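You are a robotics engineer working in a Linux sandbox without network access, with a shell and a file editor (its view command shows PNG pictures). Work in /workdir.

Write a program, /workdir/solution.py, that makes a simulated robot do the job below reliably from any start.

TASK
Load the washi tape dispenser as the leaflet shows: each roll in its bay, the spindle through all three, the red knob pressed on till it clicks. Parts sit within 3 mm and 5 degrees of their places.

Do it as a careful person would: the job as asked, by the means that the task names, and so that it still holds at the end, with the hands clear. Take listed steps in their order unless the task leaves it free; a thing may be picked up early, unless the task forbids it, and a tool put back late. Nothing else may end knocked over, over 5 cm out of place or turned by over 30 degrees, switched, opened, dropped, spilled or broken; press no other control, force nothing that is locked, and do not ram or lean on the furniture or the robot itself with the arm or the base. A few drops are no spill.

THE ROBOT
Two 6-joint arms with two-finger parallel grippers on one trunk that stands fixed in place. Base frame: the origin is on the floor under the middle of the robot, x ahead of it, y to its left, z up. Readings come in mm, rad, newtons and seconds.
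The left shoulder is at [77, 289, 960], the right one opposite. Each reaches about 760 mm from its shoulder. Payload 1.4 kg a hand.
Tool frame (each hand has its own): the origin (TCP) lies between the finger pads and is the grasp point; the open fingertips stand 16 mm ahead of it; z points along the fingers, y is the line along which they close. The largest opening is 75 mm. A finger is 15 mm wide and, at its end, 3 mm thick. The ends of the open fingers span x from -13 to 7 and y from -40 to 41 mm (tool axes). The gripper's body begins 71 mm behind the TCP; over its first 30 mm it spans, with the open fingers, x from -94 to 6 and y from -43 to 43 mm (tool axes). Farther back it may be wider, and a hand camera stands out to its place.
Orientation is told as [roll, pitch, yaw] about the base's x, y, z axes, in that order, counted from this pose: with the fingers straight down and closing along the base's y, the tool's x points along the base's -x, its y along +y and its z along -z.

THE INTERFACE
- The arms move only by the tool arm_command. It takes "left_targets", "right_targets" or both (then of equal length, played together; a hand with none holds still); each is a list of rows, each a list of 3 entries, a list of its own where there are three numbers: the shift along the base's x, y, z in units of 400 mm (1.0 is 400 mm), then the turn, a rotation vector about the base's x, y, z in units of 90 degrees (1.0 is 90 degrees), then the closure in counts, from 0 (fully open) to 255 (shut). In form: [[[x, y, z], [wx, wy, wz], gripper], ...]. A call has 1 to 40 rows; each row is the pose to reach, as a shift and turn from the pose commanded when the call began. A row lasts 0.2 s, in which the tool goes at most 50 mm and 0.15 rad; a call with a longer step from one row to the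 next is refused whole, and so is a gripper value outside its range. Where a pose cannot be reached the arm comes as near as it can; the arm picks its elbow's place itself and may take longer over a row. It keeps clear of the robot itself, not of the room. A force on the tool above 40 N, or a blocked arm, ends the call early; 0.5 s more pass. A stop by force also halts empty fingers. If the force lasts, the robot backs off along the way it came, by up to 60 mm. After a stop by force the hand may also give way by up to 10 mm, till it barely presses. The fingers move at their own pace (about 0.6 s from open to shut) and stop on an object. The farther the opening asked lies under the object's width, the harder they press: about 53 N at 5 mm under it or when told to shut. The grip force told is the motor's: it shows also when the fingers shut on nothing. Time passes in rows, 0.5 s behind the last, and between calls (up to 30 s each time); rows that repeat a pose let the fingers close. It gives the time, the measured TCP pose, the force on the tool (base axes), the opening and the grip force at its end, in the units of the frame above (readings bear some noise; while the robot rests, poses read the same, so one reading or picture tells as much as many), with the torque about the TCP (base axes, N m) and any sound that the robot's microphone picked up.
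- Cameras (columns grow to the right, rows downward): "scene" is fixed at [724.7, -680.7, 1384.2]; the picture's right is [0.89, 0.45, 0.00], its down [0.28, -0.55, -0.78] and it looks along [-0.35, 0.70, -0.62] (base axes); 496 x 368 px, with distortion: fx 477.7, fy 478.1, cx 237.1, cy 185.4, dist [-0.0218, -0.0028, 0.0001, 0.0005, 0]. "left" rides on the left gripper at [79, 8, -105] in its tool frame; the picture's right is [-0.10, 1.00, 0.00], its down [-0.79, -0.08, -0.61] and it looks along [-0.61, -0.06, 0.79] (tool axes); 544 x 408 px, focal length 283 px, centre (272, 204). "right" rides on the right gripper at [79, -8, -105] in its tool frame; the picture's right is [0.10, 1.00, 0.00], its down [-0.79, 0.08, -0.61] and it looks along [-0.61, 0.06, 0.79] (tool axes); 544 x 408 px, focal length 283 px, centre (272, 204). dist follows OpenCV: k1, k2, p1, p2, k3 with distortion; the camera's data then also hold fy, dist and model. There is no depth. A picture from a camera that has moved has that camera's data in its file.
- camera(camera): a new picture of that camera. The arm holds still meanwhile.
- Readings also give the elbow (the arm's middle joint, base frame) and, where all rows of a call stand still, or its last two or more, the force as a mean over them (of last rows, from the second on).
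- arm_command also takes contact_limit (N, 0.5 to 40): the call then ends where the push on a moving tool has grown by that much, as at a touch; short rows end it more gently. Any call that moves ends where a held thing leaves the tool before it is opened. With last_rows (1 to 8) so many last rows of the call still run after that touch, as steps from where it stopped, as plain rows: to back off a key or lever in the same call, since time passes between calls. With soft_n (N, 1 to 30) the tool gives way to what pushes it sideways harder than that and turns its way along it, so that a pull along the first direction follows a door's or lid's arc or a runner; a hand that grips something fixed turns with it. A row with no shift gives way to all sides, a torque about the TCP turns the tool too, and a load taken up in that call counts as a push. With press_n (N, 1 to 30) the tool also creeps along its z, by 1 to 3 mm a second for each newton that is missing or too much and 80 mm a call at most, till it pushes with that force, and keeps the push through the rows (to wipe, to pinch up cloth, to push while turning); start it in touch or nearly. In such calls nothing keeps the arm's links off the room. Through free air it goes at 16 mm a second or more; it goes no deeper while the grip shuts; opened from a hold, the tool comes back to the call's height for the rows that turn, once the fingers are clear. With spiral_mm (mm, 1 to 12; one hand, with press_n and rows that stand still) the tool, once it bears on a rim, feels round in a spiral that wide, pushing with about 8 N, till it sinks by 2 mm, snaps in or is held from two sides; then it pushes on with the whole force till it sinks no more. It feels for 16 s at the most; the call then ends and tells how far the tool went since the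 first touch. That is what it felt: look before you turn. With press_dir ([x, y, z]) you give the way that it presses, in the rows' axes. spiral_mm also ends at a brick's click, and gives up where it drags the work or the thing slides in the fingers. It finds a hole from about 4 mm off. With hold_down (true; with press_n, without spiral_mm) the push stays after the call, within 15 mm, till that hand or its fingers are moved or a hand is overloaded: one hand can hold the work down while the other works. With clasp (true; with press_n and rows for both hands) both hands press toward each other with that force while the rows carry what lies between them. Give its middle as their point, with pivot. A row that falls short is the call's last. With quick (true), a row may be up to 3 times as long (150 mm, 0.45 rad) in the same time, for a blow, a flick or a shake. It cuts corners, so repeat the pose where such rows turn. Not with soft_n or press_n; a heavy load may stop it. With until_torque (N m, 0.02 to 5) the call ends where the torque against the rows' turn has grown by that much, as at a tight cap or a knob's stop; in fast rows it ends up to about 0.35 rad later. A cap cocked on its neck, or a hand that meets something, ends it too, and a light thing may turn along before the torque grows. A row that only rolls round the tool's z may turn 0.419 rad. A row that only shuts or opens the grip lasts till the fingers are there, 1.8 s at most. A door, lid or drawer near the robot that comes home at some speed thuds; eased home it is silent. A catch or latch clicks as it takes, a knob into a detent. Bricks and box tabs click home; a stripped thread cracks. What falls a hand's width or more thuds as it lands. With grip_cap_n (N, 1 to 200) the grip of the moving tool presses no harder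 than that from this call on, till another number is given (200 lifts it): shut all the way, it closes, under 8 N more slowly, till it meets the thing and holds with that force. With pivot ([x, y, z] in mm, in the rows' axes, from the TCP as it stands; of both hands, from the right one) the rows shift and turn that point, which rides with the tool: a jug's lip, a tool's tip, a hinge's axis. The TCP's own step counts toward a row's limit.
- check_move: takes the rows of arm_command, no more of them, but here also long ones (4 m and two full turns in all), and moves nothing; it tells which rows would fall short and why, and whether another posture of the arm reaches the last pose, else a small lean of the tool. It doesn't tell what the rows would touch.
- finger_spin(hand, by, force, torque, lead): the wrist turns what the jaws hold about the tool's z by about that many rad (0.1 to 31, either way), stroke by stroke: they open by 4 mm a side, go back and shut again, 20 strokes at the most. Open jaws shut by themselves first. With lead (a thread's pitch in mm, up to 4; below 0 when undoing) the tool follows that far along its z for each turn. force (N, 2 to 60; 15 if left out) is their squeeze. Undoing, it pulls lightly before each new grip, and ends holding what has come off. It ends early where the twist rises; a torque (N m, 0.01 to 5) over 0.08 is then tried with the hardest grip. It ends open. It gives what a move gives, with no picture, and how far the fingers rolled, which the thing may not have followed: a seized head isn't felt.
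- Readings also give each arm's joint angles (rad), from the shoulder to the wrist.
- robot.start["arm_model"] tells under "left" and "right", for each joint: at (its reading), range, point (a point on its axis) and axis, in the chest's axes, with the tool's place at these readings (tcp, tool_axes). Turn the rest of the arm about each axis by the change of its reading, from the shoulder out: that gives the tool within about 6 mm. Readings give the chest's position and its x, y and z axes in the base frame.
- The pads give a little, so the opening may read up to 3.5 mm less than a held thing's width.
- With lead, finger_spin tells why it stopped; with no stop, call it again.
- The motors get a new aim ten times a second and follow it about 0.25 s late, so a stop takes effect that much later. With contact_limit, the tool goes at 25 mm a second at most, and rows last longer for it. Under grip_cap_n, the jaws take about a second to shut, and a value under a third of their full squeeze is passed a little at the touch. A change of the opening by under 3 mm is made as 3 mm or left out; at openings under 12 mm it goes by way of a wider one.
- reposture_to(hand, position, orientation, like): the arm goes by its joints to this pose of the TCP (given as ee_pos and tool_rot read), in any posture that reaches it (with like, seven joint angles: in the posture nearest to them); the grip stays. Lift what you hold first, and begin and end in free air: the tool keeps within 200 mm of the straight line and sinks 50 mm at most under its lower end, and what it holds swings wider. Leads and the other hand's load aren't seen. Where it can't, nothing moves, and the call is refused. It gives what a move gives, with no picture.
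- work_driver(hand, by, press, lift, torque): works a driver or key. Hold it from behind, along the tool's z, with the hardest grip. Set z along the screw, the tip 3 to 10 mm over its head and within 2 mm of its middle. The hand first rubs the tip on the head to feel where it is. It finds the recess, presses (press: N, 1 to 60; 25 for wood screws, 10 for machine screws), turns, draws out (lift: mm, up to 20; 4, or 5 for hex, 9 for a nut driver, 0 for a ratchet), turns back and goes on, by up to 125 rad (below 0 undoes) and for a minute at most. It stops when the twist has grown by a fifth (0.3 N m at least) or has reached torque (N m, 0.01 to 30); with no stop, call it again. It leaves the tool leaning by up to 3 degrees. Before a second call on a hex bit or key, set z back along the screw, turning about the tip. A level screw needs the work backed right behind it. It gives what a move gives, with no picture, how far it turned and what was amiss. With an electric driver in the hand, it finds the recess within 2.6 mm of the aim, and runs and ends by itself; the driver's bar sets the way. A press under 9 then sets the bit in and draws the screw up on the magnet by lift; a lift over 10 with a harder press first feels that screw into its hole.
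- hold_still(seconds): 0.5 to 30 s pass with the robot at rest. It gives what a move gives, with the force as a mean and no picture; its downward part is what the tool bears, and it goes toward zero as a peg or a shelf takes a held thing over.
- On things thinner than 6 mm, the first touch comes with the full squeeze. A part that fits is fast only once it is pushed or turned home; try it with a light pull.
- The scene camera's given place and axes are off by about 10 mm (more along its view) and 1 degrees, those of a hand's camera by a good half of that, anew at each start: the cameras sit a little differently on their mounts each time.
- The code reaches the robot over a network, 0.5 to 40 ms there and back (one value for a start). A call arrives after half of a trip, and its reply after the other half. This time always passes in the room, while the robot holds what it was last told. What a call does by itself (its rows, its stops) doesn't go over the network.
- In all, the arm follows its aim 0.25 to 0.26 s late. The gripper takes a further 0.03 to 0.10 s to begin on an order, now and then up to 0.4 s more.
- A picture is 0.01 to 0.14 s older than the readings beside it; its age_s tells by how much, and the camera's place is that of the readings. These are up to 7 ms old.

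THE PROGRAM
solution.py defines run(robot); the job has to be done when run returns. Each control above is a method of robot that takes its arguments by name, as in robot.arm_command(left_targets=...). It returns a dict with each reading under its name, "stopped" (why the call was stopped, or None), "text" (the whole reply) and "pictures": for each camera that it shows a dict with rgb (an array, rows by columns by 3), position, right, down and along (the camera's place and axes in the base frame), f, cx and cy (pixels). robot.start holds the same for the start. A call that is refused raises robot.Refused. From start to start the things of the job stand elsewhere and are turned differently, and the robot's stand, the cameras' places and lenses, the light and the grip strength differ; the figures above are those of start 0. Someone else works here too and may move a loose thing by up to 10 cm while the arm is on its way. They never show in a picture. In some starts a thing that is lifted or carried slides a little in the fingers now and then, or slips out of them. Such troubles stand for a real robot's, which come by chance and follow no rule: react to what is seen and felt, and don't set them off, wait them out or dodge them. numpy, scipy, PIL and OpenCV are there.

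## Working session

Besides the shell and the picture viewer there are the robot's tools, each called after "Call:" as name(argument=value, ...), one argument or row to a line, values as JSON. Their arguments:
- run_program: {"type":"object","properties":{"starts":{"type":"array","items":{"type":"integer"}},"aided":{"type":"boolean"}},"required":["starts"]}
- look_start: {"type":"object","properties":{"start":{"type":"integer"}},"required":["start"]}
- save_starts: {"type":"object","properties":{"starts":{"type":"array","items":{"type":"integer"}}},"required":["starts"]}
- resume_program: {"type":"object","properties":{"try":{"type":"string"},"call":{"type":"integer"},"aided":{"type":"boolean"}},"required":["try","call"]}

Start 0 reads:
t: 0.0
left_ee_pos: [315.2, 105.8, 966.5]
left_tool_rot: [-0.01, -0.002, -0.005]
left_wrist_force: [-0.3, 0.5, -0.3]
left_wrist_torque: [0.02, 0.01, 0.01]
left_gripper_width: 75.0
left_finger_force: 0.0
left_joint angles: [0.572, 0.319, 0.0, 1.508, 1.309, 1.564, 0.567]
left_elbow: [146.9, 244.0, 1211.0]
right_ee_pos: [345.9, -189.0, 966.1]
right_tool_rot: [0.01, -0.005, 0.002]
right_wrist_force: [-1.0, 0.2, 1.4]
right_wrist_torque: [0.01, -0.02, 0.0]
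right_gripper_width: 75.0
right_finger_force: 0.1
right_joint angles: [0.321, 0.284, 0.0, 1.553, 1.295, 1.564, 0.319]
right_elbow: [149.0, -269.9, 1213.0]
chest position: [-0.1, -0.1, 959.9]
chest axes: [[1.0, -0.0002, 0.0], [0.0002, 1.0, 0.0], [0.0, 0.0, 1.0]]
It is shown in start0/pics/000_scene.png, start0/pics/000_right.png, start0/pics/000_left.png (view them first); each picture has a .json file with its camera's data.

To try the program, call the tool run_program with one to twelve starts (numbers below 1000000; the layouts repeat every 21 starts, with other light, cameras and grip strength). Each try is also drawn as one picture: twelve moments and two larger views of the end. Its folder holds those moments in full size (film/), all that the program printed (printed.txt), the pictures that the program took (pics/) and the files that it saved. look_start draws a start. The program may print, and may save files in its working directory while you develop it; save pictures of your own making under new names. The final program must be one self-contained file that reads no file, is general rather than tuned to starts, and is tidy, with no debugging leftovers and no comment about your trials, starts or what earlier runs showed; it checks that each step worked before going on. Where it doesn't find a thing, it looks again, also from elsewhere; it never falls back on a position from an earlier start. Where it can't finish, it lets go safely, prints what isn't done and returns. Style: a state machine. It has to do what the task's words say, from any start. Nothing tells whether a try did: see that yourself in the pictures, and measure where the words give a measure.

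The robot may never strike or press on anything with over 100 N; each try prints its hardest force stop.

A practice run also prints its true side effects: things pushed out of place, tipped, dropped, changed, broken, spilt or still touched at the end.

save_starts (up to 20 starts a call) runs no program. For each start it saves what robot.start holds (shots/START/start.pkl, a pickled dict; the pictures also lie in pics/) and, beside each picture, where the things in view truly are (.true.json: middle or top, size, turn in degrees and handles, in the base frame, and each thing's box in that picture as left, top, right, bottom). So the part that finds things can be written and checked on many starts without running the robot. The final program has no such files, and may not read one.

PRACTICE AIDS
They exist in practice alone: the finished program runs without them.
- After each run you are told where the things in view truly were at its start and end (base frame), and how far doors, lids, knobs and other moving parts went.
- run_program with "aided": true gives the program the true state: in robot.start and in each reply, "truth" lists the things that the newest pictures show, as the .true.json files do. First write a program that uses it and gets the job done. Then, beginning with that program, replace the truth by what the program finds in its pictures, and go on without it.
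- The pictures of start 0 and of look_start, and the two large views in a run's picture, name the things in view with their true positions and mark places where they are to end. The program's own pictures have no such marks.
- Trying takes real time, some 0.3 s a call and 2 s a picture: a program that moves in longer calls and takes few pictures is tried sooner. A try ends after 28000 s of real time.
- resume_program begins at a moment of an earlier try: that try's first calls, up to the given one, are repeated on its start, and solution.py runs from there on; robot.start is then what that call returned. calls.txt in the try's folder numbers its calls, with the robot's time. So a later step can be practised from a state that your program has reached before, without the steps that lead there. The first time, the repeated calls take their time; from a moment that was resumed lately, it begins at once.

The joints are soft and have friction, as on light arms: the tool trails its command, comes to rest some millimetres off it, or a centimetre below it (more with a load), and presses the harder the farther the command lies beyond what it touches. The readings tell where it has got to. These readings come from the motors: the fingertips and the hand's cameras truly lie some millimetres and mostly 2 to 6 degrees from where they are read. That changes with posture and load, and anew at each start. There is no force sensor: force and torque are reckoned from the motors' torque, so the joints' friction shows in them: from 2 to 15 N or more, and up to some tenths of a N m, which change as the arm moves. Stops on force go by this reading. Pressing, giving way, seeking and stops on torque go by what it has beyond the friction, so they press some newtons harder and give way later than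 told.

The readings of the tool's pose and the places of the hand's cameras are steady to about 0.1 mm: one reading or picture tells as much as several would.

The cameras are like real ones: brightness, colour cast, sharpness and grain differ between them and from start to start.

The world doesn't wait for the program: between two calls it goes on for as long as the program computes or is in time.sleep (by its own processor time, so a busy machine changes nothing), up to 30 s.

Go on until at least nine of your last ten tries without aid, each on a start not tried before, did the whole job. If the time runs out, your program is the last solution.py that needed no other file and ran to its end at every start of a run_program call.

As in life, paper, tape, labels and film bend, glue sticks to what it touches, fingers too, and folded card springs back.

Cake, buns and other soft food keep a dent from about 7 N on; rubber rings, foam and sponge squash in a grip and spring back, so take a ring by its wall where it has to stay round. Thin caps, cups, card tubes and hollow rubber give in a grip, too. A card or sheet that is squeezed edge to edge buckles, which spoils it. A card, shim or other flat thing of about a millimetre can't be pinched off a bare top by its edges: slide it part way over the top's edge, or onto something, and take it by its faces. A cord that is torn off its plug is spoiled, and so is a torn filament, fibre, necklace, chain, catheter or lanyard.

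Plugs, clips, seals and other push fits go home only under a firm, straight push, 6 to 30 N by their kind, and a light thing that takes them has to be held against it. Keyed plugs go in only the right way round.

```bash
cd /workdir; ls -laR . | head -50; cat start0/pics/*.json; nproc; free -g; python3 -c "import cv2,scipy,numpy;print(cv2.__version__,scipy.__version__,numpy.__version__)"
```

```text
.:
total 16
drwxr-xr-x  4 agent agent 4096 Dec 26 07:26 .
drwxr-xr-x 22 root  root  4096 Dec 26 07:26 ..
drwxr-xr-x  2 agent agent 4096 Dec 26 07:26 pics
drwxr-xr-x  3 agent agent 4096 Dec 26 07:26 start0

./pics:
total 8
drwxr-xr-x 2 agent agent 4096 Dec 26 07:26 .
drwxr-xr-x 4 agent agent 4096 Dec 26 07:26 ..

./start0:
total 12
drwxr-xr-x 3 agent agent 4096 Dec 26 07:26 .
drwxr-xr-x 4 agent agent 4096 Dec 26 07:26 ..
drwxr-xr-x 2 agent agent 4096 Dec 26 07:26 pics

./start0/pics:
total 980
drwxr-xr-x 2 agent agent   4096 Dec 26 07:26 .
drwxr-xr-x 3 agent agent   4096 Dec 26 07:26 ..
-rw-r--r-- 1 agent agent    196 Jan  1  1970 000_left.json
-rw-r--r-- 1 agent agent 320652 Jan  1  1970 000_left.png
-rw-r--r-- 1 agent agent    195 Jan  1  1970 000_right.json
-rw-r--r-- 1 agent agent 374357 Jan  1  1970 000_right.png
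-rw-r--r-- 1 agent agent    275 Jan  1  1970 000_scene.json
-rw-r--r-- 1 agent agent 281179 Jan  1  1970 000_scene.png
{"position": [236.8, 114.8, 1070.7], "right": [0.1038, 0.9945, -0.0093], "down": [0.7861, -0.0763, 0.6135], "along": [0.6095, -0.071, -0.7897], "f": 282.9, "cx": 272.0, "cy": 204.0, "age_s": 0.05}{"position": [266.6, -197.3, 1070.4], "right": [-0.0983, 0.9951, 0.01], "down": [0.7846, 0.0713, 0.6159], "along": [0.6122, 0.0683, -0.7877], "f": 282.9, "cx": 272.0, "cy": 204.0, "age_s": 0.034}{"position": [724.7, -680.7, 1384.2], "right": [0.8929, 0.4503, 0.0], "down": [0.2798, -0.5547, -0.7836], "along": [-0.3529, 0.6997, -0.6213], "f": 477.7, "cx": 237.1, "cy": 185.4, "fy": 478.1, "dist": [-0.0218, -0.0028, 0.0001, 0.0005, 0], "model": "radial", "age_s": 0.068}2
               total        used        free      shared  buff/cache   available
Mem:               3           0           3           0           0           3
Swap:              0           0           0
4.12.0 1.16.1 2.3.5
```

View /workdir/start0/pics/000_scene.png

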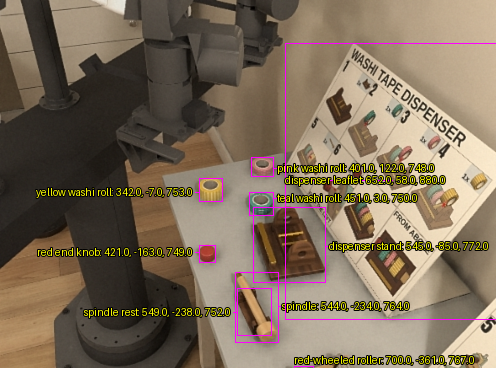

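View /workdir/start0/pics/000_right.png

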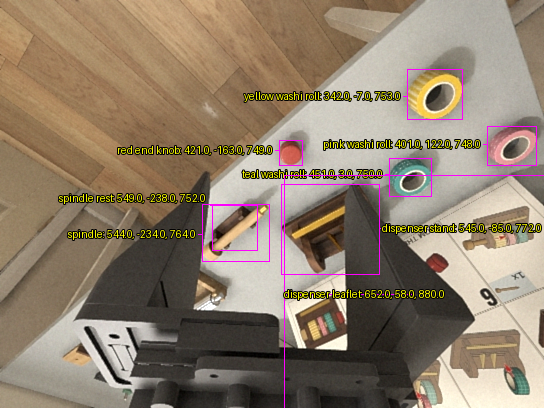

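View /workdir/start0/pics/000_left.png

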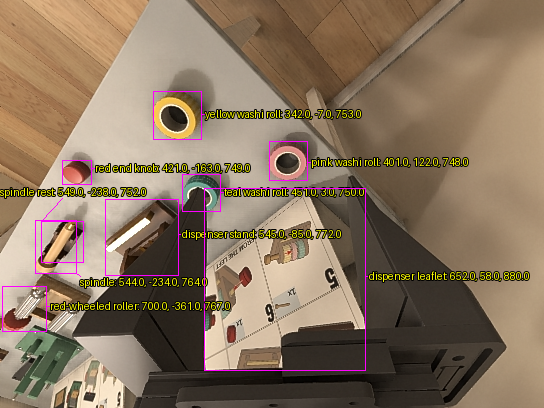

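Call:
save_starts(
  starts=[0,1,2,3,4,5,6,7,8,9,10,11,12,13,14,15,16,17,18,19],
)

```text
shots/0: start.pkl, pics/000_scene.true.json, pics/000_right.true.json, pics/000_left.true.json
shots/1: start.pkl, pics/000_scene.true.json, pics/000_right.true.json, pics/000_left.true.json
shots/2: start.pkl, pics/000_scene.true.json, pics/000_right.true.json, pics/000_left.true.json
shots/3: start.pkl, pics/000_scene.true.json, pics/000_right.true.json, pics/000_left.true.json
shots/4: start.pkl, pics/000_scene.true.json, pics/000_right.true.json, pics/000_left.true.json
shots/5: start.pkl, pics/000_scene.true.json, pics/000_right.true.json, pics/000_left.true.json
shots/6: start.pkl, pics/000_scene.true.json, pics/000_right.true.json, pics/000_left.true.json
shots/7: start.pkl, pics/000_scene.true.json, pics/000_right.true.json, pics/000_left.true.json
shots/8: start.pkl, pics/000_scene.true.json, pics/000_right.true.json, pics/000_left.true.json
shots/9: start.pkl, pics/000_scene.true.json, pics/000_right.true.json, pics/000_left.true.json
shots/10: start.pkl, pics/000_scene.true.json, pics/000_right.true.json, pics/000_left.true.json
shots/11: start.pkl, pics/000_scene.true.json, pics/000_right.true.json, pics/000_left.true.json
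shots/12: start.pkl, pics/000_scene.true.json, pics/000_right.true.json, pics/000_left.true.json
shots/13: start.pkl, pics/000_scene.true.json, pics/000_right.true.json, pics/000_left.true.json
shots/14: start.pkl, pics/000_scene.true.json, pics/000_right.true.json, pics/000_left.true.json
shots/15: start.pkl, pics/000_scene.true.json, pics/000_right.true.json, pics/000_left.true.json
shots/16: start.pkl, pics/000_scene.true.json, pics/000_right.true.json, pics/000_left.true.json
shots/17: start.pkl, pics/000_scene.true.json, pics/000_right.true.json, pics/000_left.true.json
shots/18: start.pkl, pics/000_scene.true.json, pics/000_right.true.json, pics/000_left.true.json
shots/19: start.pkl, pics/000_scene.true.json, pics/000_right.true.json, pics/000_left.true.json
```

```bash
cd /workdir; ls -R shots/0; for f in shots/0/pics/*.true.json; do echo $f; cat $f; echo; done; python3 -c "
import pickle
d=pickle.load(open('shots/0/start.pkl','rb'))
for k,v in d.items():
    if k=='pictures':
        for c,p in v.items(): print(c,{a:(b if a!='rgb' else b.shape) for a,b in p.items()})
    else: print(k,':',v)
"
```

```text
shots/0:
pics
start.pkl

shots/0/pics:
000_left.json
000_left.png
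000_left.true.json
000_right.json
000_right.png
000_right.true.json
000_scene.json
000_scene.png
000_scene.true.json
shots/0/pics/000_left.true.json
{"time_s": 0.0, "things": [{"name": "dispenser stand", "centre": [545.0, -85.0, 772.0], "size": [132.0, 98.0, 64.0], "yaw": -52.0, "tilt": 0, "foot_top_z": [740.0, 804.0], "box": [105, 199, 178, 275]}, {"name": "teal washi roll", "centre": [451.0, 3.0, 750.0], "size": [48.0, 48.0, 21.0], "yaw": -26.0, "tilt": 0, "foot_top_z": [740.0, 761.0], "box": [182, 174, 220, 211]}, {"name": "pink washi roll", "centre": [401.0, 122.0, 748.0], "size": [48.0, 48.0, 16.0], "yaw": 96.0, "tilt": 0, "foot_top_z": [740.0, 756.0], "box": [269, 141, 307, 180]}, {"name": "yellow washi roll", "centre": [342.0, -7.0, 753.0], "size": [48.0, 48.0, 26.0], "yaw": 59.0, "tilt": 0, "foot_top_z": [740.0, 766.0], "box": [153, 91, 201, 139]}, {"name": "spindle", "centre": [544.0, -234.0, 764.0], "size": [28.0, 28.0, 130.0], "yaw": -43.0, "tilt": 90, "foot_top_z": [750.0, 778.0], "box": [35, 220, 76, 273]}, {"name": "red end knob", "centre": [421.0, -163.0, 749.0], "size": [28.0, 28.0, 18.0], "yaw": 37.0, "tilt": 0, "foot_top_z": [740.0, 758.0], "box": [62, 160, 91, 184]}, {"name": "spindle rest", "centre": [549.0, -238.0, 752.0], "size": [70.0, 32.0, 24.0], "yaw": -43.0, "tilt": 0, "foot_top_z": [740.0, 764.0], "box": [41, 221, 83, 262]}, {"name": "dispenser leaflet", "centre": [652.0, 58.0, 880.0], "size": [420.0, 165.0, 279.0], "yaw": -45.0, "tilt": 0, "foot_top_z": [740.0, 1019.0], "box": [204, 188, 365, 370]}, {"name": "red-wheeled roller", "centre": [700.0, -361.0, 767.0], "size": [44.0, 44.0, 147.0], "yaw": 105.0, "tilt": 90, "foot_top_z": [745.0, 789.0], "box": [2, 286, 46, 331]}]}
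shots/0/pics/000_right.true.json
{"time_s": 0.0, "things": [{"name": "dispenser stand", "centre": [545.0, -85.0, 772.0], "size": [132.0, 98.0, 64.0], "yaw": -52.0, "tilt": 0, "foot_top_z": [740.0, 804.0], "box": [281, 184, 379, 274]}, {"name": "teal washi roll", "centre": [451.0, 3.0, 750.0], "size": [48.0, 48.0, 21.0], "yaw": -26.0, "tilt": 0, "foot_top_z": [740.0, 761.0], "box": [389, 158, 431, 196]}, {"name": "pink washi roll", "centre": [401.0, 122.0, 748.0], "size": [48.0, 48.0, 16.0], "yaw": 96.0, "tilt": 0, "foot_top_z": [740.0, 756.0], "box": [487, 126, 536, 165]}, {"name": "yellow washi roll", "centre": [342.0, -7.0, 753.0], "size": [48.0, 48.0, 26.0], "yaw": 59.0, "tilt": 0, "foot_top_z": [740.0, 766.0], "box": [407, 69, 462, 119]}, {"name": "spindle", "centre": [544.0, -234.0, 764.0], "size": [28.0, 28.0, 130.0], "yaw": -43.0, "tilt": 90, "foot_top_z": [750.0, 778.0], "box": [202, 204, 269, 261]}, {"name": "red end knob", "centre": [421.0, -163.0, 749.0], "size": [28.0, 28.0, 18.0], "yaw": 37.0, "tilt": 0, "foot_top_z": [740.0, 758.0], "box": [279, 140, 302, 165]}, {"name": "spindle rest", "centre": [549.0, -238.0, 752.0], "size": [70.0, 32.0, 24.0], "yaw": -43.0, "tilt": 0, "foot_top_z": [740.0, 764.0], "box": [212, 205, 257, 250]}, {"name": "dispenser leaflet", "centre": [652.0, 58.0, 880.0], "size": [420.0, 165.0, 279.0], "yaw": -45.0, "tilt": 0, "foot_top_z": [740.0, 1019.0], "box": [284, 175, 544, 408]}, {"name": "red-wheeled roller", "centre": [700.0, -361.0, 767.0], "size": [44.0, 44.0, 147.0], "yaw": 105.0, "tilt": 90, "foot_top_z": [745.0, 789.0]}]}
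shots/0/pics/000_scene.true.json
{"time_s": 0.0, "things": [{"name": "dispenser stand", "centre": [545.0, -85.0, 772.0], "size": [132.0, 98.0, 64.0], "yaw": -52.0, "tilt": 0, "foot_top_z": [740.0, 804.0], "box": [253, 207, 325, 282]}, {"name": "teal washi roll", "centre": [451.0, 3.0, 750.0], "size": [48.0, 48.0, 21.0], "yaw": -26.0, "tilt": 0, "foot_top_z": [740.0, 761.0], "box": [249, 192, 273, 215]}, {"name": "pink washi roll", "centre": [401.0, 122.0, 748.0], "size": [48.0, 48.0, 16.0], "yaw": 96.0, "tilt": 0, "foot_top_z": [740.0, 756.0], "box": [251, 157, 273, 176]}, {"name": "yellow washi roll", "centre": [342.0, -7.0, 753.0], "size": [48.0, 48.0, 26.0], "yaw": 59.0, "tilt": 0, "foot_top_z": [740.0, 766.0], "box": [199, 178, 222, 201]}, {"name": "spindle", "centre": [544.0, -234.0, 764.0], "size": [28.0, 28.0, 130.0], "yaw": -43.0, "tilt": 90, "foot_top_z": [750.0, 778.0], "box": [235, 272, 278, 342]}, {"name": "red end knob", "centre": [421.0, -163.0, 749.0], "size": [28.0, 28.0, 18.0], "yaw": 37.0, "tilt": 0, "foot_top_z": [740.0, 758.0], "box": [199, 245, 215, 262]}, {"name": "spindle rest", "centre": [549.0, -238.0, 752.0], "size": [70.0, 32.0, 24.0], "yaw": -43.0, "tilt": 0, "foot_top_z": [740.0, 764.0], "box": [237, 288, 271, 335]}, {"name": "dispenser leaflet", "centre": [652.0, 58.0, 880.0], "size": [420.0, 165.0, 279.0], "yaw": -45.0, "tilt": 0, "foot_top_z": [740.0, 1019.0], "box": [285, 43, 499, 319]}, {"name": "red-wheeled roller", "centre": [700.0, -361.0, 767.0], "size": [44.0, 44.0, 147.0], "yaw": 105.0, "tilt": 90, "foot_top_z": [745.0, 789.0], "box": [294, 366, 313, 381]}]}
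stopped : None
text : t: 0.0
left_ee_pos: [315.2, 105.8, 966.5]
left_tool_rot: [-0.01, -0.002, -0.005]
left_wrist_force: [-0.3, 0.5, -0.3]
left_wrist_torque: [0.02, 0.01, 0.01]
left_gripper_width: 75.0
left_finger_force: 0.0
left_joint angles: [0.572, 0.319, 0.0, 1.508, 1.309, 1.564, 0.567]
left_elbow: [146.9, 244.0, 1211.0]
right_ee_pos: [345.9, -189.0, 966.1]
right_tool_rot: [0.01, -0.005, 0.002]
right_wrist_force: [-1.0, 0.2, 1.4]
right_wrist_torque: [0.01, -0.02, 0.0]
right_gripper_width: 75.0
right_finger_force: 0.1
right_joint angles: [0.321, 0.284, 0.0, 1.553, 1.295, 1.564, 0.319]
right_elbow: [149.0, -269.9, 1213.0]
chest position: [-0.1, -0.1, 959.9]
chest axes: [[1.0, -0.0002, 0.0], [0.0002, 1.0, 0.0], [0.0, 0.0, 1.0]]
t : 0.0
left_ee_pos : [315.2, 105.8, 966.5]
left_tool_rot : [-0.01, -0.002, -0.005]
left_wrist_force : [-0.3, 0.5, -0.3]
left_wrist_torque : [0.02, 0.01, 0.01]
left_gripper_width : 75.0
left_finger_force : 0.0
left_joint angles : [0.572, 0.319, 0.0, 1.508, 1.309, 1.564, 0.567]
left_elbow : [146.9, 244.0, 1211.0]
right_ee_pos : [345.9, -189.0, 966.1]
right_tool_rot : [0.01, -0.005, 0.002]
right_wrist_force : [-1.0, 0.2, 1.4]
right_wrist_torque : [0.01, -0.02, 0.0]
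right_gripper_width : 75.0
right_finger_force : 0.1
right_joint angles : [0.321, 0.284, 0.0, 1.553, 1.295, 1.564, 0.319]
right_elbow : [149.0, -269.9, 1213.0]
chest position : [-0.1, -0.1, 959.9]
chest axes : [[1.0, -0.0002, 0.0], [0.0002, 1.0, 0.0], [0.0, 0.0, 1.0]]
scene {'position': array([ 724.7, -680.7, 1384.2]), 'right': array([0.8929, 0.4503, 0.    ]), 'down': array([ 0.2798, -0.5547, -0.7836]), 'along': array([-0.3529,  0.6997, -0.6213]), 'f': 477.7, 'cx': 237.1, 'cy': 185.4, 'fy': 478.1, 'dist': array([-0.0218, -0.0028,  0.0001,  0.0005,  0.    ]), 'model': 'radial', 'age_s': 0.068, 'rgb': (368, 496, 3)}
right {'position': array([ 266.6, -197.3, 1070.4]), 'right': array([-0.0983,  0.9951,  0.01  ]), 'down': array([0.7846, 0.0713, 0.6159]), 'along': array([ 0.6122,  0.0683, -0.7877]), 'f': 282.9, 'cx': 272.0, 'cy': 204.0, 'age_s': 0.034, 'rgb': (408, 544, 3)}
left {'position': array([ 236.8,  114.8, 1070.7]), 'right': array([ 0.1038,  0.9945, -0.0093]), 'down': array([ 0.7861, -0.0763,  0.6135]), 'along': array([ 0.6095, -0.071 , -0.7897]), 'f': 282.9, 'cx': 272.0, 'cy': 204.0, 'age_s': 0.05, 'rgb': (408, 544, 3)}
arm_model : {'left': {'at': [0.57177, 0.31922, 0.0, 1.50727, 1.30812, 1.56329, 0.56636], 'range': [[-2.58309, 3.01942], [-1.53589, 2.05949], [0.0, 0.0], [0.03491, 3.05433], [-1.53589, 1.53589], [0.03491, 3.10669], [-2.05949, 2.05949]], 'point': [[60.0, 300.0, -40.9], [76.8, 289.2, 0.0], [76.8, 289.2, 0.0], [146.5, 244.3, 250.7], [358.6, 107.8, 246.7], [392.2, 86.2, 173.0], [359.1, 107.2, 137.4]], 'axis': [[0.0, 0.0, -1.0], [0.5412, 0.8409, 0.0], [0.0, 0.0, 0.0], [0.5412, 0.8409, 0.0], [0.5412, 0.8409, 0.0], [0.8409, -0.5411, 0.0069], [-0.0017, 0.0101, 0.9999]], 'slides': [False, False, False, False, False, False, False], 'tcp': [315.3, 106.1, 6.4], 'tool_axes':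 [[-1.0, 0.0054, -0.0017], [0.0054, 0.9999, -0.0101], [0.0017, -0.0101, -0.9999]]}, 'right': {'at': [0.32079, 0.28431, 0.0, 1.55369, 1.29573, 1.56312, 0.3194], 'range': [[-2.58309, 3.01942], [-1.53589, 2.05949], [0.0, 0.0], [0.03491, 3.05433], [-1.53589, 1.53589], [0.03491, 3.10669], [-2.05949, 2.05949]], 'point': [[60.0, -300.0, -40.9], [79.0, -293.7, 0.0], [79.0, -293.7, 0.0], [149.2, -270.3, 253.4], [388.5, -190.8, 246.6], [426.6, -178.2, 172.9], [389.3, -190.3, 137.3]], 'axis': [[0.0, 0.0, 1.0], [-0.3154, 0.949, 0.0], [0.0, 0.0, 0.0], [-0.3154, 0.949, 0.0], [-0.3154, 0.949, 0.0], [-0.9489, -0.3154, -0.0078], [0.0049, 0.0098, -0.9999]], 'slides': [False, False, False, False, False, False, False], 'tcp': [345.9, -189.1, 6.1], 'tool_axes': [[-1.0, -0.0015, -0.005], [-0.0016, 1.0, 0.0098], [0.0049, 0.0098, -0.9999]]}}
```

Call:
save_starts(
  starts=[20,21,22,23,24,25,26,27,28,29,30,31,32,33,34,35,36,37,38,39],
)

```text
shots/20: start.pkl, pics/000_scene.true.json, pics/000_right.true.json, pics/000_left.true.json
shots/21: start.pkl, pics/000_scene.true.json, pics/000_right.true.json, pics/000_left.true.json
shots/22: start.pkl, pics/000_scene.true.json, pics/000_right.true.json, pics/000_left.true.json
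shots/23: start.pkl, pics/000_scene.true.json, pics/000_right.true.json, pics/000_left.true.json
shots/24: start.pkl, pics/000_scene.true.json, pics/000_right.true.json, pics/000_left.true.json
shots/25: start.pkl, pics/000_scene.true.json, pics/000_right.true.json, pics/000_left.true.json
shots/26: start.pkl, pics/000_scene.true.json, pics/000_right.true.json, pics/000_left.true.json
shots/27: start.pkl, pics/000_scene.true.json, pics/000_right.true.json, pics/000_left.true.json
shots/28: start.pkl, pics/000_scene.true.json, pics/000_right.true.json, pics/000_left.true.json
shots/29: start.pkl, pics/000_scene.true.json, pics/000_right.true.json, pics/000_left.true.json
shots/30: start.pkl, pics/000_scene.true.json, pics/000_right.true.json, pics/000_left.true.json
shots/31: start.pkl, pics/000_scene.true.json, pics/000_right.true.json, pics/000_left.true.json
shots/32: start.pkl, pics/000_scene.true.json, pics/000_right.true.json, pics/000_left.true.json
shots/33: start.pkl, pics/000_scene.true.json, pics/000_right.true.json, pics/000_left.true.json
shots/34: start.pkl, pics/000_scene.true.json, pics/000_right.true.json, pics/000_left.true.json
shots/35: start.pkl, pics/000_scene.true.json, pics/000_right.true.json, pics/000_left.true.json
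shots/36: start.pkl, pics/000_scene.true.json, pics/000_right.true.json, pics/000_left.true.json
shots/37: start.pkl, pics/000_scene.true.json, pics/000_right.true.json, pics/000_left.true.json
shots/38: start.pkl, pics/000_scene.true.json, pics/000_right.true.json, pics/000_left.true.json
shots/39: start.pkl, pics/000_scene.true.json, pics/000_right.true.json, pics/000_left.true.json
```

```bash
cd /workdir; mkdir -p dev v; cat > dev/mont.py <<'E'
import pickle,sys,numpy as np,cv2
from PIL import Image
def load(s): return pickle.load(open(f'/workdir/shots/{s}/start.pkl','rb'))
for g in range(0,21,6):
    ims=[]
    for s in range(g,g+6):
        im=load(s)['scene']['rgb'].copy()
        cv2.putText(im,str(s),(5,25),0,0.9,(255,0,0),2)
        ims.append(im)
    Image.fromarray(np.vstack([np.hstack(ims[:3]),np.hstack(ims[3:])])).save(f'/workdir/v/m{g}.png')
E
python3 dev/mont.py
python3 - <<'E'
import json,pickle
for s in range(40):
    T={}
    for c in ['scene','left','right']:
        for t in json.load(open(f'/workdir/shots/{s}/pics/000_{c}.true.json'))['things']: T[t['name']]=t
    d=pickle.load(open(f'/workdir/shots/{s}/start.pkl','rb'))
    print('==',s,d['scene']['position'],d['left_ee_pos'],d['right_ee_pos'])
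    if s<23:
      for n,t in T.items(): print('   ',n,t['centre'],t['size'],t['yaw'],t['tilt'],t['foot_top_z'][0])
E
```

```text
Traceback (most recent call last):
  File "/workdir/dev/mont.py", line 7, in <module>
    im=load(s)['scene']['rgb'].copy()
       ~~~~~~~^^^^^^^^^
KeyError: 'scene'
Traceback (most recent call last):
  File "<stdin>", line 7, in <module>
KeyError: 'scene'
```

View /workdir/v/m0.png

```text
The path /workdir/v/m0.png does not exist. Please provide a valid path.
```

```bash
cd /workdir; sed -i "s/load(s)\['scene'\]/load(s)['pictures']['scene']/" dev/mont.py; python3 dev/mont.py
python3 - <<'E'
import json,pickle
for s in range(40):
    T={}
    for c in ['scene','left','right']:
        for t in json.load(open(f'/workdir/shots/{s}/pics/000_{c}.true.json'))['things']: T[t['name']]=t
    d=pickle.load(open(f'/workdir/shots/{s}/start.pkl','rb'))
    print('==',s,d['pictures']['scene']['position'],d['left_ee_pos'],d['right_ee_pos'])
    if s<23:
      for n,t in T.items(): print('   ',n[:14],[int(x) for x in t['centre']],[int(x) for x in t['size']],t['yaw'],t['foot_top_z'][0])
E
```

```text
== 0 [ 724.7 -680.7 1384.2] [315.2, 105.8, 966.5] [345.9, -189.0, 966.1]
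    dispenser stan [545, -85, 772] [132, 98, 64] -52.0 740.0
    teal washi rol [451, 3, 750] [48, 48, 21] -26.0 740.0
    pink washi rol [401, 122, 748] [48, 48, 16] 96.0 740.0
    yellow washi r [342, -7, 753] [48, 48, 26] 59.0 740.0
    spindle [544, -234, 764] [28, 28, 130] -43.0 750.0
    red end knob [421, -163, 749] [28, 28, 18] 37.0 740.0
    spindle rest [549, -238, 752] [70, 32, 24] -43.0 740.0
    dispenser leaf [652, 58, 880] [420, 165, 279] -45.0 740.0
    red-wheeled ro [700, -361, 767] [44, 44, 147] 105.0 745.0
== 1 [-207.3 -104.9 1546.3] [308.3, 124.0, 992.0] [251.1, -475.8, 1000.6]
    dispenser stan [508, -29, 772] [132, 98, 64] -38.0 740.0
    teal washi rol [352, 34, 750] [48, 48, 21] -59.0 740.0
    pink washi rol [379, 129, 748] [48, 48, 16] 174.0 740.0
    yellow washi r [381, -64, 753] [48, 48, 26] -102.0 740.0
    spindle [464, -190, 764] [28, 28, 130] -52.0 750.0
    red end knob [607, -107, 749] [28, 28, 18] -175.0 740.0
    dispenser leaf [637, 71, 880] [420, 165, 279] -43.0 740.0
    spindle rest [468, -194, 752] [70, 32, 24] -52.0 740.0
== 2 [-163.8  201.5 1344.3] [294.8, 156.3, 1018.3] [323.4, -87.3, 966.4]
    dispenser stan [510, 124, 772] [132, 98, 64] -51.0 740.0
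    teal washi rol [275, 114, 750] [48, 48, 21] 42.0 740.0
    pink washi rol [432, 57, 748] [48, 48, 16] 37.0 740.0
    yellow washi r [363, 145, 753] [48, 48, 26] -105.0 740.0
    spindle [532, -48, 764] [28, 28, 130] -47.0 750.0
    red end knob [644, 26, 749] [28, 28, 18] 21.0 740.0
    spindle rest [536, -52, 752] [70, 32, 24] -47.0 740.0
    dispenser leaf [617, 235, 880] [420, 165, 279] -45.0 740.0
    red-wheeled ro [665, -185, 767] [44, 44, 147] 105.0 745.0
    roller rest [680, -154, 754] [120, 92, 28] -45.0 740.0
    plain fluted r [703, -132, 767] [24, 24, 125] 87.0 755.0
== 3 [ 677.6 -554.4 1509. ] [334.6, 210.3, 966.3] [274.0, -444.4, 963.1]
    dispenser stan [587, 23, 772] [132, 98, 64] -61.0 740.0
    teal washi rol [354, 124, 750] [48, 48, 21] -56.0 740.0
    pink washi rol [433, 219, 748] [48, 48, 16] -170.0 740.0
    yellow washi r [374, 30, 753] [48, 48, 26] -135.0 740.0
    spindle [517, -75, 764] [28, 28, 130] -56.0 750.0
    red end knob [448, 3, 749] [28, 28, 18] -129.0 740.0
    dispenser leaf [652, 200, 880] [420, 165, 279] -45.0 740.0
    spindle rest [521, -80, 752] [70, 32, 24] -56.0 740.0
== 4 [ 660.1 -941.3 1583.2] [313.5, 119.6, 965.9] [348.5, -184.4, 966.0]
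    dispenser stan [557, -25, 772] [132, 98, 64] -58.0 740.0
    teal washi rol [346, 5, 750] [48, 48, 21] 155.0 740.0
    pink washi rol [302, 69, 748] [48, 48, 16] 50.0 740.0
    yellow washi r [466, 107, 753] [48, 48, 26] -58.0 740.0
    spindle [532, -171, 764] [28, 28, 130] -49.0 750.0
    red end knob [452, -65, 749] [28, 28, 18] -117.0 740.0
    spindle rest [536, -176, 752] [70, 32, 24] -49.0 740.0
    dispenser leaf [659, 119, 880] [420, 165, 279] -45.0 740.0
    red-wheeled ro [701, -291, 767] [44, 44, 147] 105.0 745.0
    roller rest [716, -260, 754] [120, 92, 28] -45.0 740.0
    plain fluted r [738, -238, 767] [24, 24, 125] 87.0 755.0
== 5 [ 746.2 -833.8 1666.7] [307.0, 127.1, 1001.6] [303.0, -138.0, 993.2]
    dispenser stan [561, -11, 772] [132, 98, 64] 140.0 740.0
    teal washi rol [423, 81, 750] [48, 48, 21] -91.0 740.0
    pink washi rol [303, 52, 748] [48, 48, 16] 150.0 740.0
    yellow washi r [378, 16, 753] [48, 48, 26] 126.0 740.0
    spindle [540, -171, 764] [28, 28, 130] -59.0 750.0
    red end knob [461, -99, 749] [28, 28, 18] 152.0 740.0
    spindle rest [543, -176, 752] [70, 32, 24] -59.0 740.0
    dispenser leaf [652, 129, 880] [420, 165, 279] -45.0 740.0
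== 6 [ 713.  -691.3 1424.9] [271.6, 39.2, 967.2] [304.0, -250.9, 966.5]
    dispenser stan [571, -173, 772] [132, 98, 64] -19.0 740.0
    teal washi rol [490, -43, 750] [48, 48, 21] -15.0 740.0
    pink washi rol [408, 6, 748] [48, 48, 16] -126.0 740.0
    yellow washi r [388, -149, 753] [48, 48, 26] 53.0 740.0
    spindle [528, -306, 764] [28, 28, 130] -40.0 750.0
    red end knob [314, -76, 749] [28, 28, 18] -144.0 740.0
    spindle rest [533, -310, 752] [70, 32, 24] -40.0 740.0
    dispenser leaf [652, -12, 880] [420, 165, 279] -45.0 740.0
== 7 [ 618.  -542.  1533.4] [297.7, 253.2, 966.6] [291.6, -414.4, 964.7]
    dispenser stan [589, 91, 772] [132, 98, 64] 146.0 740.0
    teal washi rol [513, 188, 750] [48, 48, 21] 46.0 740.0
    pink washi rol [457, 263, 748] [48, 48, 16] -12.0 740.0
    yellow washi r [388, 139, 753] [48, 48, 26] -23.0 740.0
    spindle [494, 43, 764] [28, 28, 130] -40.0 750.0
    red end knob [475, -19, 749] [28, 28, 18] 15.0 740.0
    spindle rest [499, 39, 752] [70, 32, 24] -40.0 740.0
    dispenser leaf [667, 262, 880] [420, 165, 279] -45.0 740.0
== 8 [ 495.9 -508.3 1546. ] [311.4, 116.3, 965.8] [294.8, -156.6, 1030.6]
    dispenser stan [510, 46, 772] [132, 98, 64] -55.0 740.0
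    teal washi rol [434, 163, 750] [48, 48, 21] 47.0 740.0
    pink washi rol [605, -83, 748] [48, 48, 16] 3.0 740.0
    yellow washi r [317, 46, 753] [48, 48, 26] 117.0 740.0
    spindle [501, -140, 764] [28, 28, 130] -54.0 750.0
    red end knob [394, 26, 749] [28, 28, 18] -73.0 740.0
    spindle rest [505, -145, 752] [70, 32, 24] -54.0 740.0
    dispenser leaf [652, 129, 880] [420, 165, 279] -45.0 740.0
== 9 [-132.5 1144.9 1729. ] [318.8, 96.8, 966.2] [310.2, -122.2, 966.2]
    dispenser stan [547, -28, 772] [132, 98, 64] -91.0 740.0
    teal washi rol [436, -11, 750] [48, 48, 21] 14.0 740.0
    pink washi rol [503, 162, 748] [48, 48, 16] -18.0 740.0
    yellow washi r [416, 134, 753] [48, 48, 26] 61.0 740.0
    spindle [487, -186, 764] [28, 28, 130] -103.0 750.0
    red end knob [504, 241, 749] [28, 28, 18] -169.0 740.0
    spindle rest [486, -192, 752] [70, 32, 24] -103.0 740.0
    red-wheeled ro [440, -351, 767] [44, 44, 147] 60.0 745.0
    roller rest [472, -340, 754] [120, 92, 28] -90.0 740.0
    plain fluted r [504, -340, 767] [24, 24, 125] 42.0 755.0
    dispenser leaf [708, -37, 880] [420, 165, 279] -90.0 740.0
== 10 [ 161.2  575.9 1572.6] [264.6, 457.4, 964.4] [297.6, -151.3, 1022.4]
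    dispenser stan [580, -94, 772] [132, 98, 64] -3.0 740.0
    teal washi rol [541, 181, 750] [48, 48, 21] 115.0 740.0
    pink washi rol [450, 139, 748] [48, 48, 16] 71.0 740.0
    yellow washi r [602, 85, 753] [48, 48, 26] 165.0 740.0
    spindle [459, 24, 764] [28, 28, 130] -110.0 750.0
    red end knob [534, 248, 749] [28, 28, 18] 24.0 740.0
    red-wheeled ro [490, -301, 767] [44, 44, 147] 60.0 745.0
    spindle rest [457, 18, 752] [70, 32, 24] -110.0 740.0
    roller rest [522, -290, 754] [120, 92, 28] -90.0 740.0
    plain fluted r [554, -290, 767] [24, 24, 125] 42.0 755.0
    bearing block [467, -460, 752] [19, 20, 25] -90.0 740.0
== 11 [ 645.9 -509.6 1469.6] [297.2, 150.0, 1029.7] [300.2, -139.0, 966.6]
    dispenser stan [579, -40, 772] [132, 98, 64] -34.0 740.0
    teal washi rol [360, 65, 750] [48, 48, 21] 101.0 740.0
    pink washi rol [454, 144, 748] [48, 48, 16] 141.0 740.0
    yellow washi r [485, 73, 753] [48, 48, 26] 117.0 740.0
    spindle [477, -96, 764] [28, 28, 130] -32.0 750.0
    red end knob [326, 126, 749] [28, 28, 18] -33.0 740.0
    spindle rest [482, -99, 752] [70, 32, 24] -32.0 740.0
    dispenser leaf [637, 147, 880] [420, 165, 279] -45.0 740.0
== 12 [ 706.2 -733.3 1323.5] [261.4, 82.9, 987.0] [308.2, -245.1, 1032.4]
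    dispenser stan [551, -64, 772] [132, 98, 64] -41.0 740.0
    teal washi rol [432, 33, 750] [48, 48, 21] -152.0 740.0
    pink washi rol [348, 3, 748] [48, 48, 16] -148.0 740.0
    yellow washi r [417, -94, 753] [48, 48, 26] -63.0 740.0
    spindle [519, -220, 764] [28, 28, 130] -59.0 750.0
    red end knob [695, -166, 749] [28, 28, 18] -80.0 740.0
    spindle rest [522, -225, 752] [70, 32, 24] -59.0 740.0
    dispenser leaf [652, 58, 880] [420, 165, 279] -45.0 740.0
== 13 [-307.9  131.6 1308.8] [292.2, 163.3, 1001.7] [266.7, -59.8, 1009.3]
    dispenser stan [547, 68, 772] [132, 98, 64] 41.0 740.0
    teal washi rol [429, 178, 750] [48, 48, 21] -144.0 740.0
    pink washi rol [276, 226, 748] [48, 48, 16] 136.0 740.0
    yellow washi r [330, 75, 753] [48, 48, 26] -165.0 740.0
    spindle [452, -5, 764] [28, 28, 130] -41.0 750.0
    red end knob [339, 251, 749] [28, 28, 18] 152.0 740.0
    spindle rest [456, -9, 752] [70, 32, 24] -41.0 740.0
    dispenser leaf [617, 235, 880] [420, 165, 279] -45.0 740.0
== 14 [ 328.5 -591.8 1312.5] [328.8, 215.9, 965.9] [319.9, -95.2, 967.1]
    dispenser stan [539, 63, 772] [132, 98, 64] -171.0 740.0
    teal washi rol [542, 164, 750] [48, 48, 21] 1.0 740.0
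    pink washi rol [560, 234, 748] [48, 48, 16] 108.0 740.0
    yellow washi r [596, -43, 753] [48, 48, 26] 19.0 740.0
    spindle [533, -133, 764] [28, 28, 130] -87.0 750.0
    red end knob [475, -46, 749] [28, 28, 18] 129.0 740.0
    spindle rest [533, -140, 752] [70, 32, 24] -87.0 740.0
    red-wheeled ro [490, -301, 767] [44, 44, 147] 60.0 745.0
    roller rest [522, -290, 754] [120, 92, 28] -90.0 740.0
    plain fluted r [554, -290, 767] [24, 24, 125] 42.0 755.0
    bearing block [467, -460, 752] [19, 20, 25] -90.0 740.0
    dispenser leaf [736, 62, 880] [420, 165, 279] -88.0 740.0
== 15 [-273.4   57.8 1371.5] [349.8, 273.9, 966.4] [318.8, -93.7, 966.9]
    dispenser stan [535, 62, 772] [132, 98, 64] 134.0 740.0
    teal washi rol [409, 194, 750] [48, 48, 21] -11.0 740.0
    pink washi rol [274, 212, 748] [48, 48, 16] 89.0 740.0
    yellow washi r [334, 157, 753] [48, 48, 26] 56.0 740.0
    spindle [457, -14, 764] [28, 28, 130] -57.0 750.0
    red end knob [375, 77, 749] [28, 28, 18] 159.0 740.0
    spindle rest [461, -19, 752] [70, 32, 24] -57.0 740.0
    dispenser leaf [649, 167, 880] [420, 165, 279] -47.0 740.0
    red-wheeled ro [665, -184, 767] [44, 44, 147] 105.0 745.0
    roller rest [680, -154, 754] [120, 92, 28] -45.0 740.0
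    plain fluted r [703, -132, 767] [24, 24, 125] 87.0 755.0
== 16 [ 624.3 -745.  1429.5] [312.3, 120.0, 965.7] [264.2, -459.4, 1010.7]
    dispenser stan [508, 17, 772] [132, 98, 64] -53.0 740.0
    teal washi rol [445, 131, 750] [48, 48, 21] -125.0 740.0
    pink washi rol [386, 177, 748] [48, 48, 16] -131.0 740.0
    yellow washi r [280, 9, 753] [48, 48, 26] 57.0 740.0
    spindle [574, -175, 764] [28, 28, 130] -47.0 750.0
    red end knob [629, -130, 749] [28, 28, 18] 56.0 740.0
    dispenser leaf [625, 139, 880] [420, 165, 279] -47.0 740.0
== 17 [ 131.9 -529.3 1594.1] [306.2, 131.5, 1009.6] [257.4, -466.1, 963.5]
    dispenser stan [567, -43, 772] [132, 98, 64] -87.0 740.0
    teal washi rol [566, -228, 750] [48, 48, 21] 133.0 740.0
    pink washi rol [566, 125, 748] [48, 48, 16] 86.0 740.0
    yellow washi r [460, 42, 753] [48, 48, 26] -44.0 740.0
    spindle [451, -77, 764] [28, 28, 130] -76.0 750.0
    red end knob [469, 116, 749] [28, 28, 18] -176.0 740.0
    red-wheeled ro [490, -401, 767] [44, 44, 147] 60.0 745.0
    bearing block [467, -620, 752] [19, 20, 25] -90.0 740.0
    roller rest [522, -390, 754] [120, 92, 28] -90.0 740.0
    plain fluted r [554, -390, 767] [24, 24, 125] 42.0 755.0
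    spindle rest [453, -83, 752] [70, 32, 24] -76.0 740.0
    feed plate [497, -750, 750] [92, 50, 21] -90.0 740.0
== 18 [ 519.9 -941.  1593.9] [302.5, 138.9, 966.9] [297.4, -149.8, 1021.3]
    dispenser stan [554, -10, 772] [132, 98, 64] -44.0 740.0
    teal washi rol [384, 41, 750] [48, 48, 21] -157.0 740.0
    pink washi rol [403, 155, 748] [48, 48, 16] -46.0 740.0
    yellow washi r [431, -56, 753] [48, 48, 26] 168.0 740.0
    spindle [535, -142, 764] [28, 28, 130] -66.0 750.0
    red end knob [356, 112, 749] [28, 28, 18] -22.0 740.0
    spindle rest [538, -148, 752] [70, 32, 24] -66.0 740.0
    dispenser leaf [652, 129, 880] [420, 165, 279] -45.0 740.0
== 19 [ 756.6 -912.1 1523. ] [285.6, 172.9, 1017.2] [318.2, -98.5, 966.0]
    dispenser stan [572, 46, 772] [132, 98, 64] -49.0 740.0
    teal washi rol [414, 177, 750] [48, 48, 21] 179.0 740.0
    pink washi rol [337, 96, 748] [48, 48, 16] -144.0 740.0
    yellow washi r [419, 47, 753] [48, 48, 26] 70.0 740.0
    spindle [490, -83, 764] [28, 28, 130] -41.0 750.0
    red end knob [497, 149, 749] [28, 28, 18] 178.0 740.0
    spindle rest [494, -87, 752] [70, 32, 24] -41.0 740.0
    dispenser leaf [677, 159, 880] [420, 165, 279] -46.0 740.0
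== 20 [ 524.6 -562.7 1535.1] [351.6, 183.9, 966.2] [255.3, -98.0, 1005.8]
    dispenser stan [553, 0, 772] [132, 98, 64] -43.0 740.0
    teal washi rol [435, 80, 750] [48, 48, 21] -53.0 740.0
    pink washi rol [366, 159, 748] [48, 48, 16] 11.0 740.0
    yellow washi r [404, -17, 753] [48, 48, 26] -66.0 740.0
    spindle [517, -154, 764] [28, 28, 130] -36.0 750.0
    red end knob [579, -121, 749] [28, 28, 18] 0.0 740.0
    dispenser leaf [689, 95, 880] [420, 165, 279] -44.0 740.0
    spindle rest [522, -158, 752] [70, 32, 24] -36.0 740.0
== 21 [ 440.9 -645.  1512.1] [265.4, 62.8, 966.3] [289.9, -165.5, 1028.5]
    dispenser stan [545, -85, 772] [132, 98, 64] -52.0 740.0
    teal washi rol [451, 3, 750] [48, 48, 21] -26.0 740.0
    pink washi rol [401, 122, 748] [48, 48, 16] 96.0 740.0
    yellow washi r [342, -7, 753] [48, 48, 26] 59.0 740.0
    spindle [544, -234, 764] [28, 28, 130] -43.0 750.0
    red end knob [421, -163, 749] [28, 28, 18] 37.0 740.0
    spindle rest [549, -238, 752] [70, 32, 24] -43.0 740.0
    dispenser leaf [652, 58, 880] [420, 165, 279] -45.0 740.0
== 22 [ 520.1 -624.4 1502.2] [321.0, 86.4, 967.6] [292.1, -161.0, 990.2]
    dispenser stan [508, -29, 772] [132, 98, 64] -38.0 740.0
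    teal washi rol [352, 34, 750] [48, 48, 21] -59.0 740.0
    pink washi rol [379, 129, 748] [48, 48, 16] 174.0 740.0
    yellow washi r [381, -64, 753] [48, 48, 26] -102.0 740.0
    spindle [464, -190, 764] [28, 28, 130] -52.0 750.0
    red end knob [607, -107, 749] [28, 28, 18] -175.0 740.0
    spindle rest [468, -194, 752] [70, 32, 24] -52.0 740.0
    dispenser leaf [637, 71, 880] [420, 165, 279] -43.0 740.0
== 23 [ 688.7 -535.7 1332.1] [297.5, 154.0, 989.6] [267.4, -68.2, 995.0]
== 24 [ 778.1 -796.2 1608.8] [298.1, 149.0, 1028.9] [306.2, -128.9, 966.7]
== 25 [ 743.8 -574.  1401.7] [314.2, 112.8, 966.4] [308.7, -128.3, 966.0]
== 26 [ 632.  -785.2 1752.1] [256.0, 91.4, 1003.9] [347.8, -188.5, 966.6]
== 27 [ 560.4 -708.  1480.8] [270.1, 49.6, 966.9] [302.2, -253.4, 966.3]
== 28 [ 809.7 -741.1 1565. ] [301.2, 248.9, 967.1] [268.0, -56.4, 966.6]
== 29 [-356.3  281.7 1377.5] [272.9, 448.0, 965.2] [333.3, -211.3, 966.1]
== 30 [-341.8  862.8 2070.7] [271.8, 454.2, 963.3] [297.8, -151.1, 986.1]
== 31 [ 291.6 -524.  1378.5] [264.5, 457.7, 988.7] [302.8, -139.6, 966.8]
== 32 [ 497.5 -598.9 1433.7] [251.0, 105.8, 1015.4] [252.7, -99.7, 1006.8]
== 33 [ 615.2 -751.2 1355. ] [262.2, 72.0, 1014.8] [339.1, -200.3, 965.5]
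== 34 [ 594.  -366.7 1527.5] [279.8, 180.3, 1006.4] [269.0, -38.5, 967.6]
== 35 [ -61.2 -815.5 2310.2] [246.9, 480.4, 989.5] [276.3, -442.9, 965.1]
== 36 [ 694.5 -545.2 1362.3] [277.4, 186.6, 1021.9] [318.5, -97.2, 967.0]
== 37 [ 760.1 -912.1 1593.5] [299.7, 146.0, 965.7] [308.2, -125.1, 990.1]
== 38 [  45.8  667.9 1948.6] [267.5, 458.4, 964.0] [258.1, -465.9, 1021.1]
== 39 [ 512.3 -645.9 1400.9] [350.1, 181.9, 967.3] [308.2, -125.6, 966.7]
```

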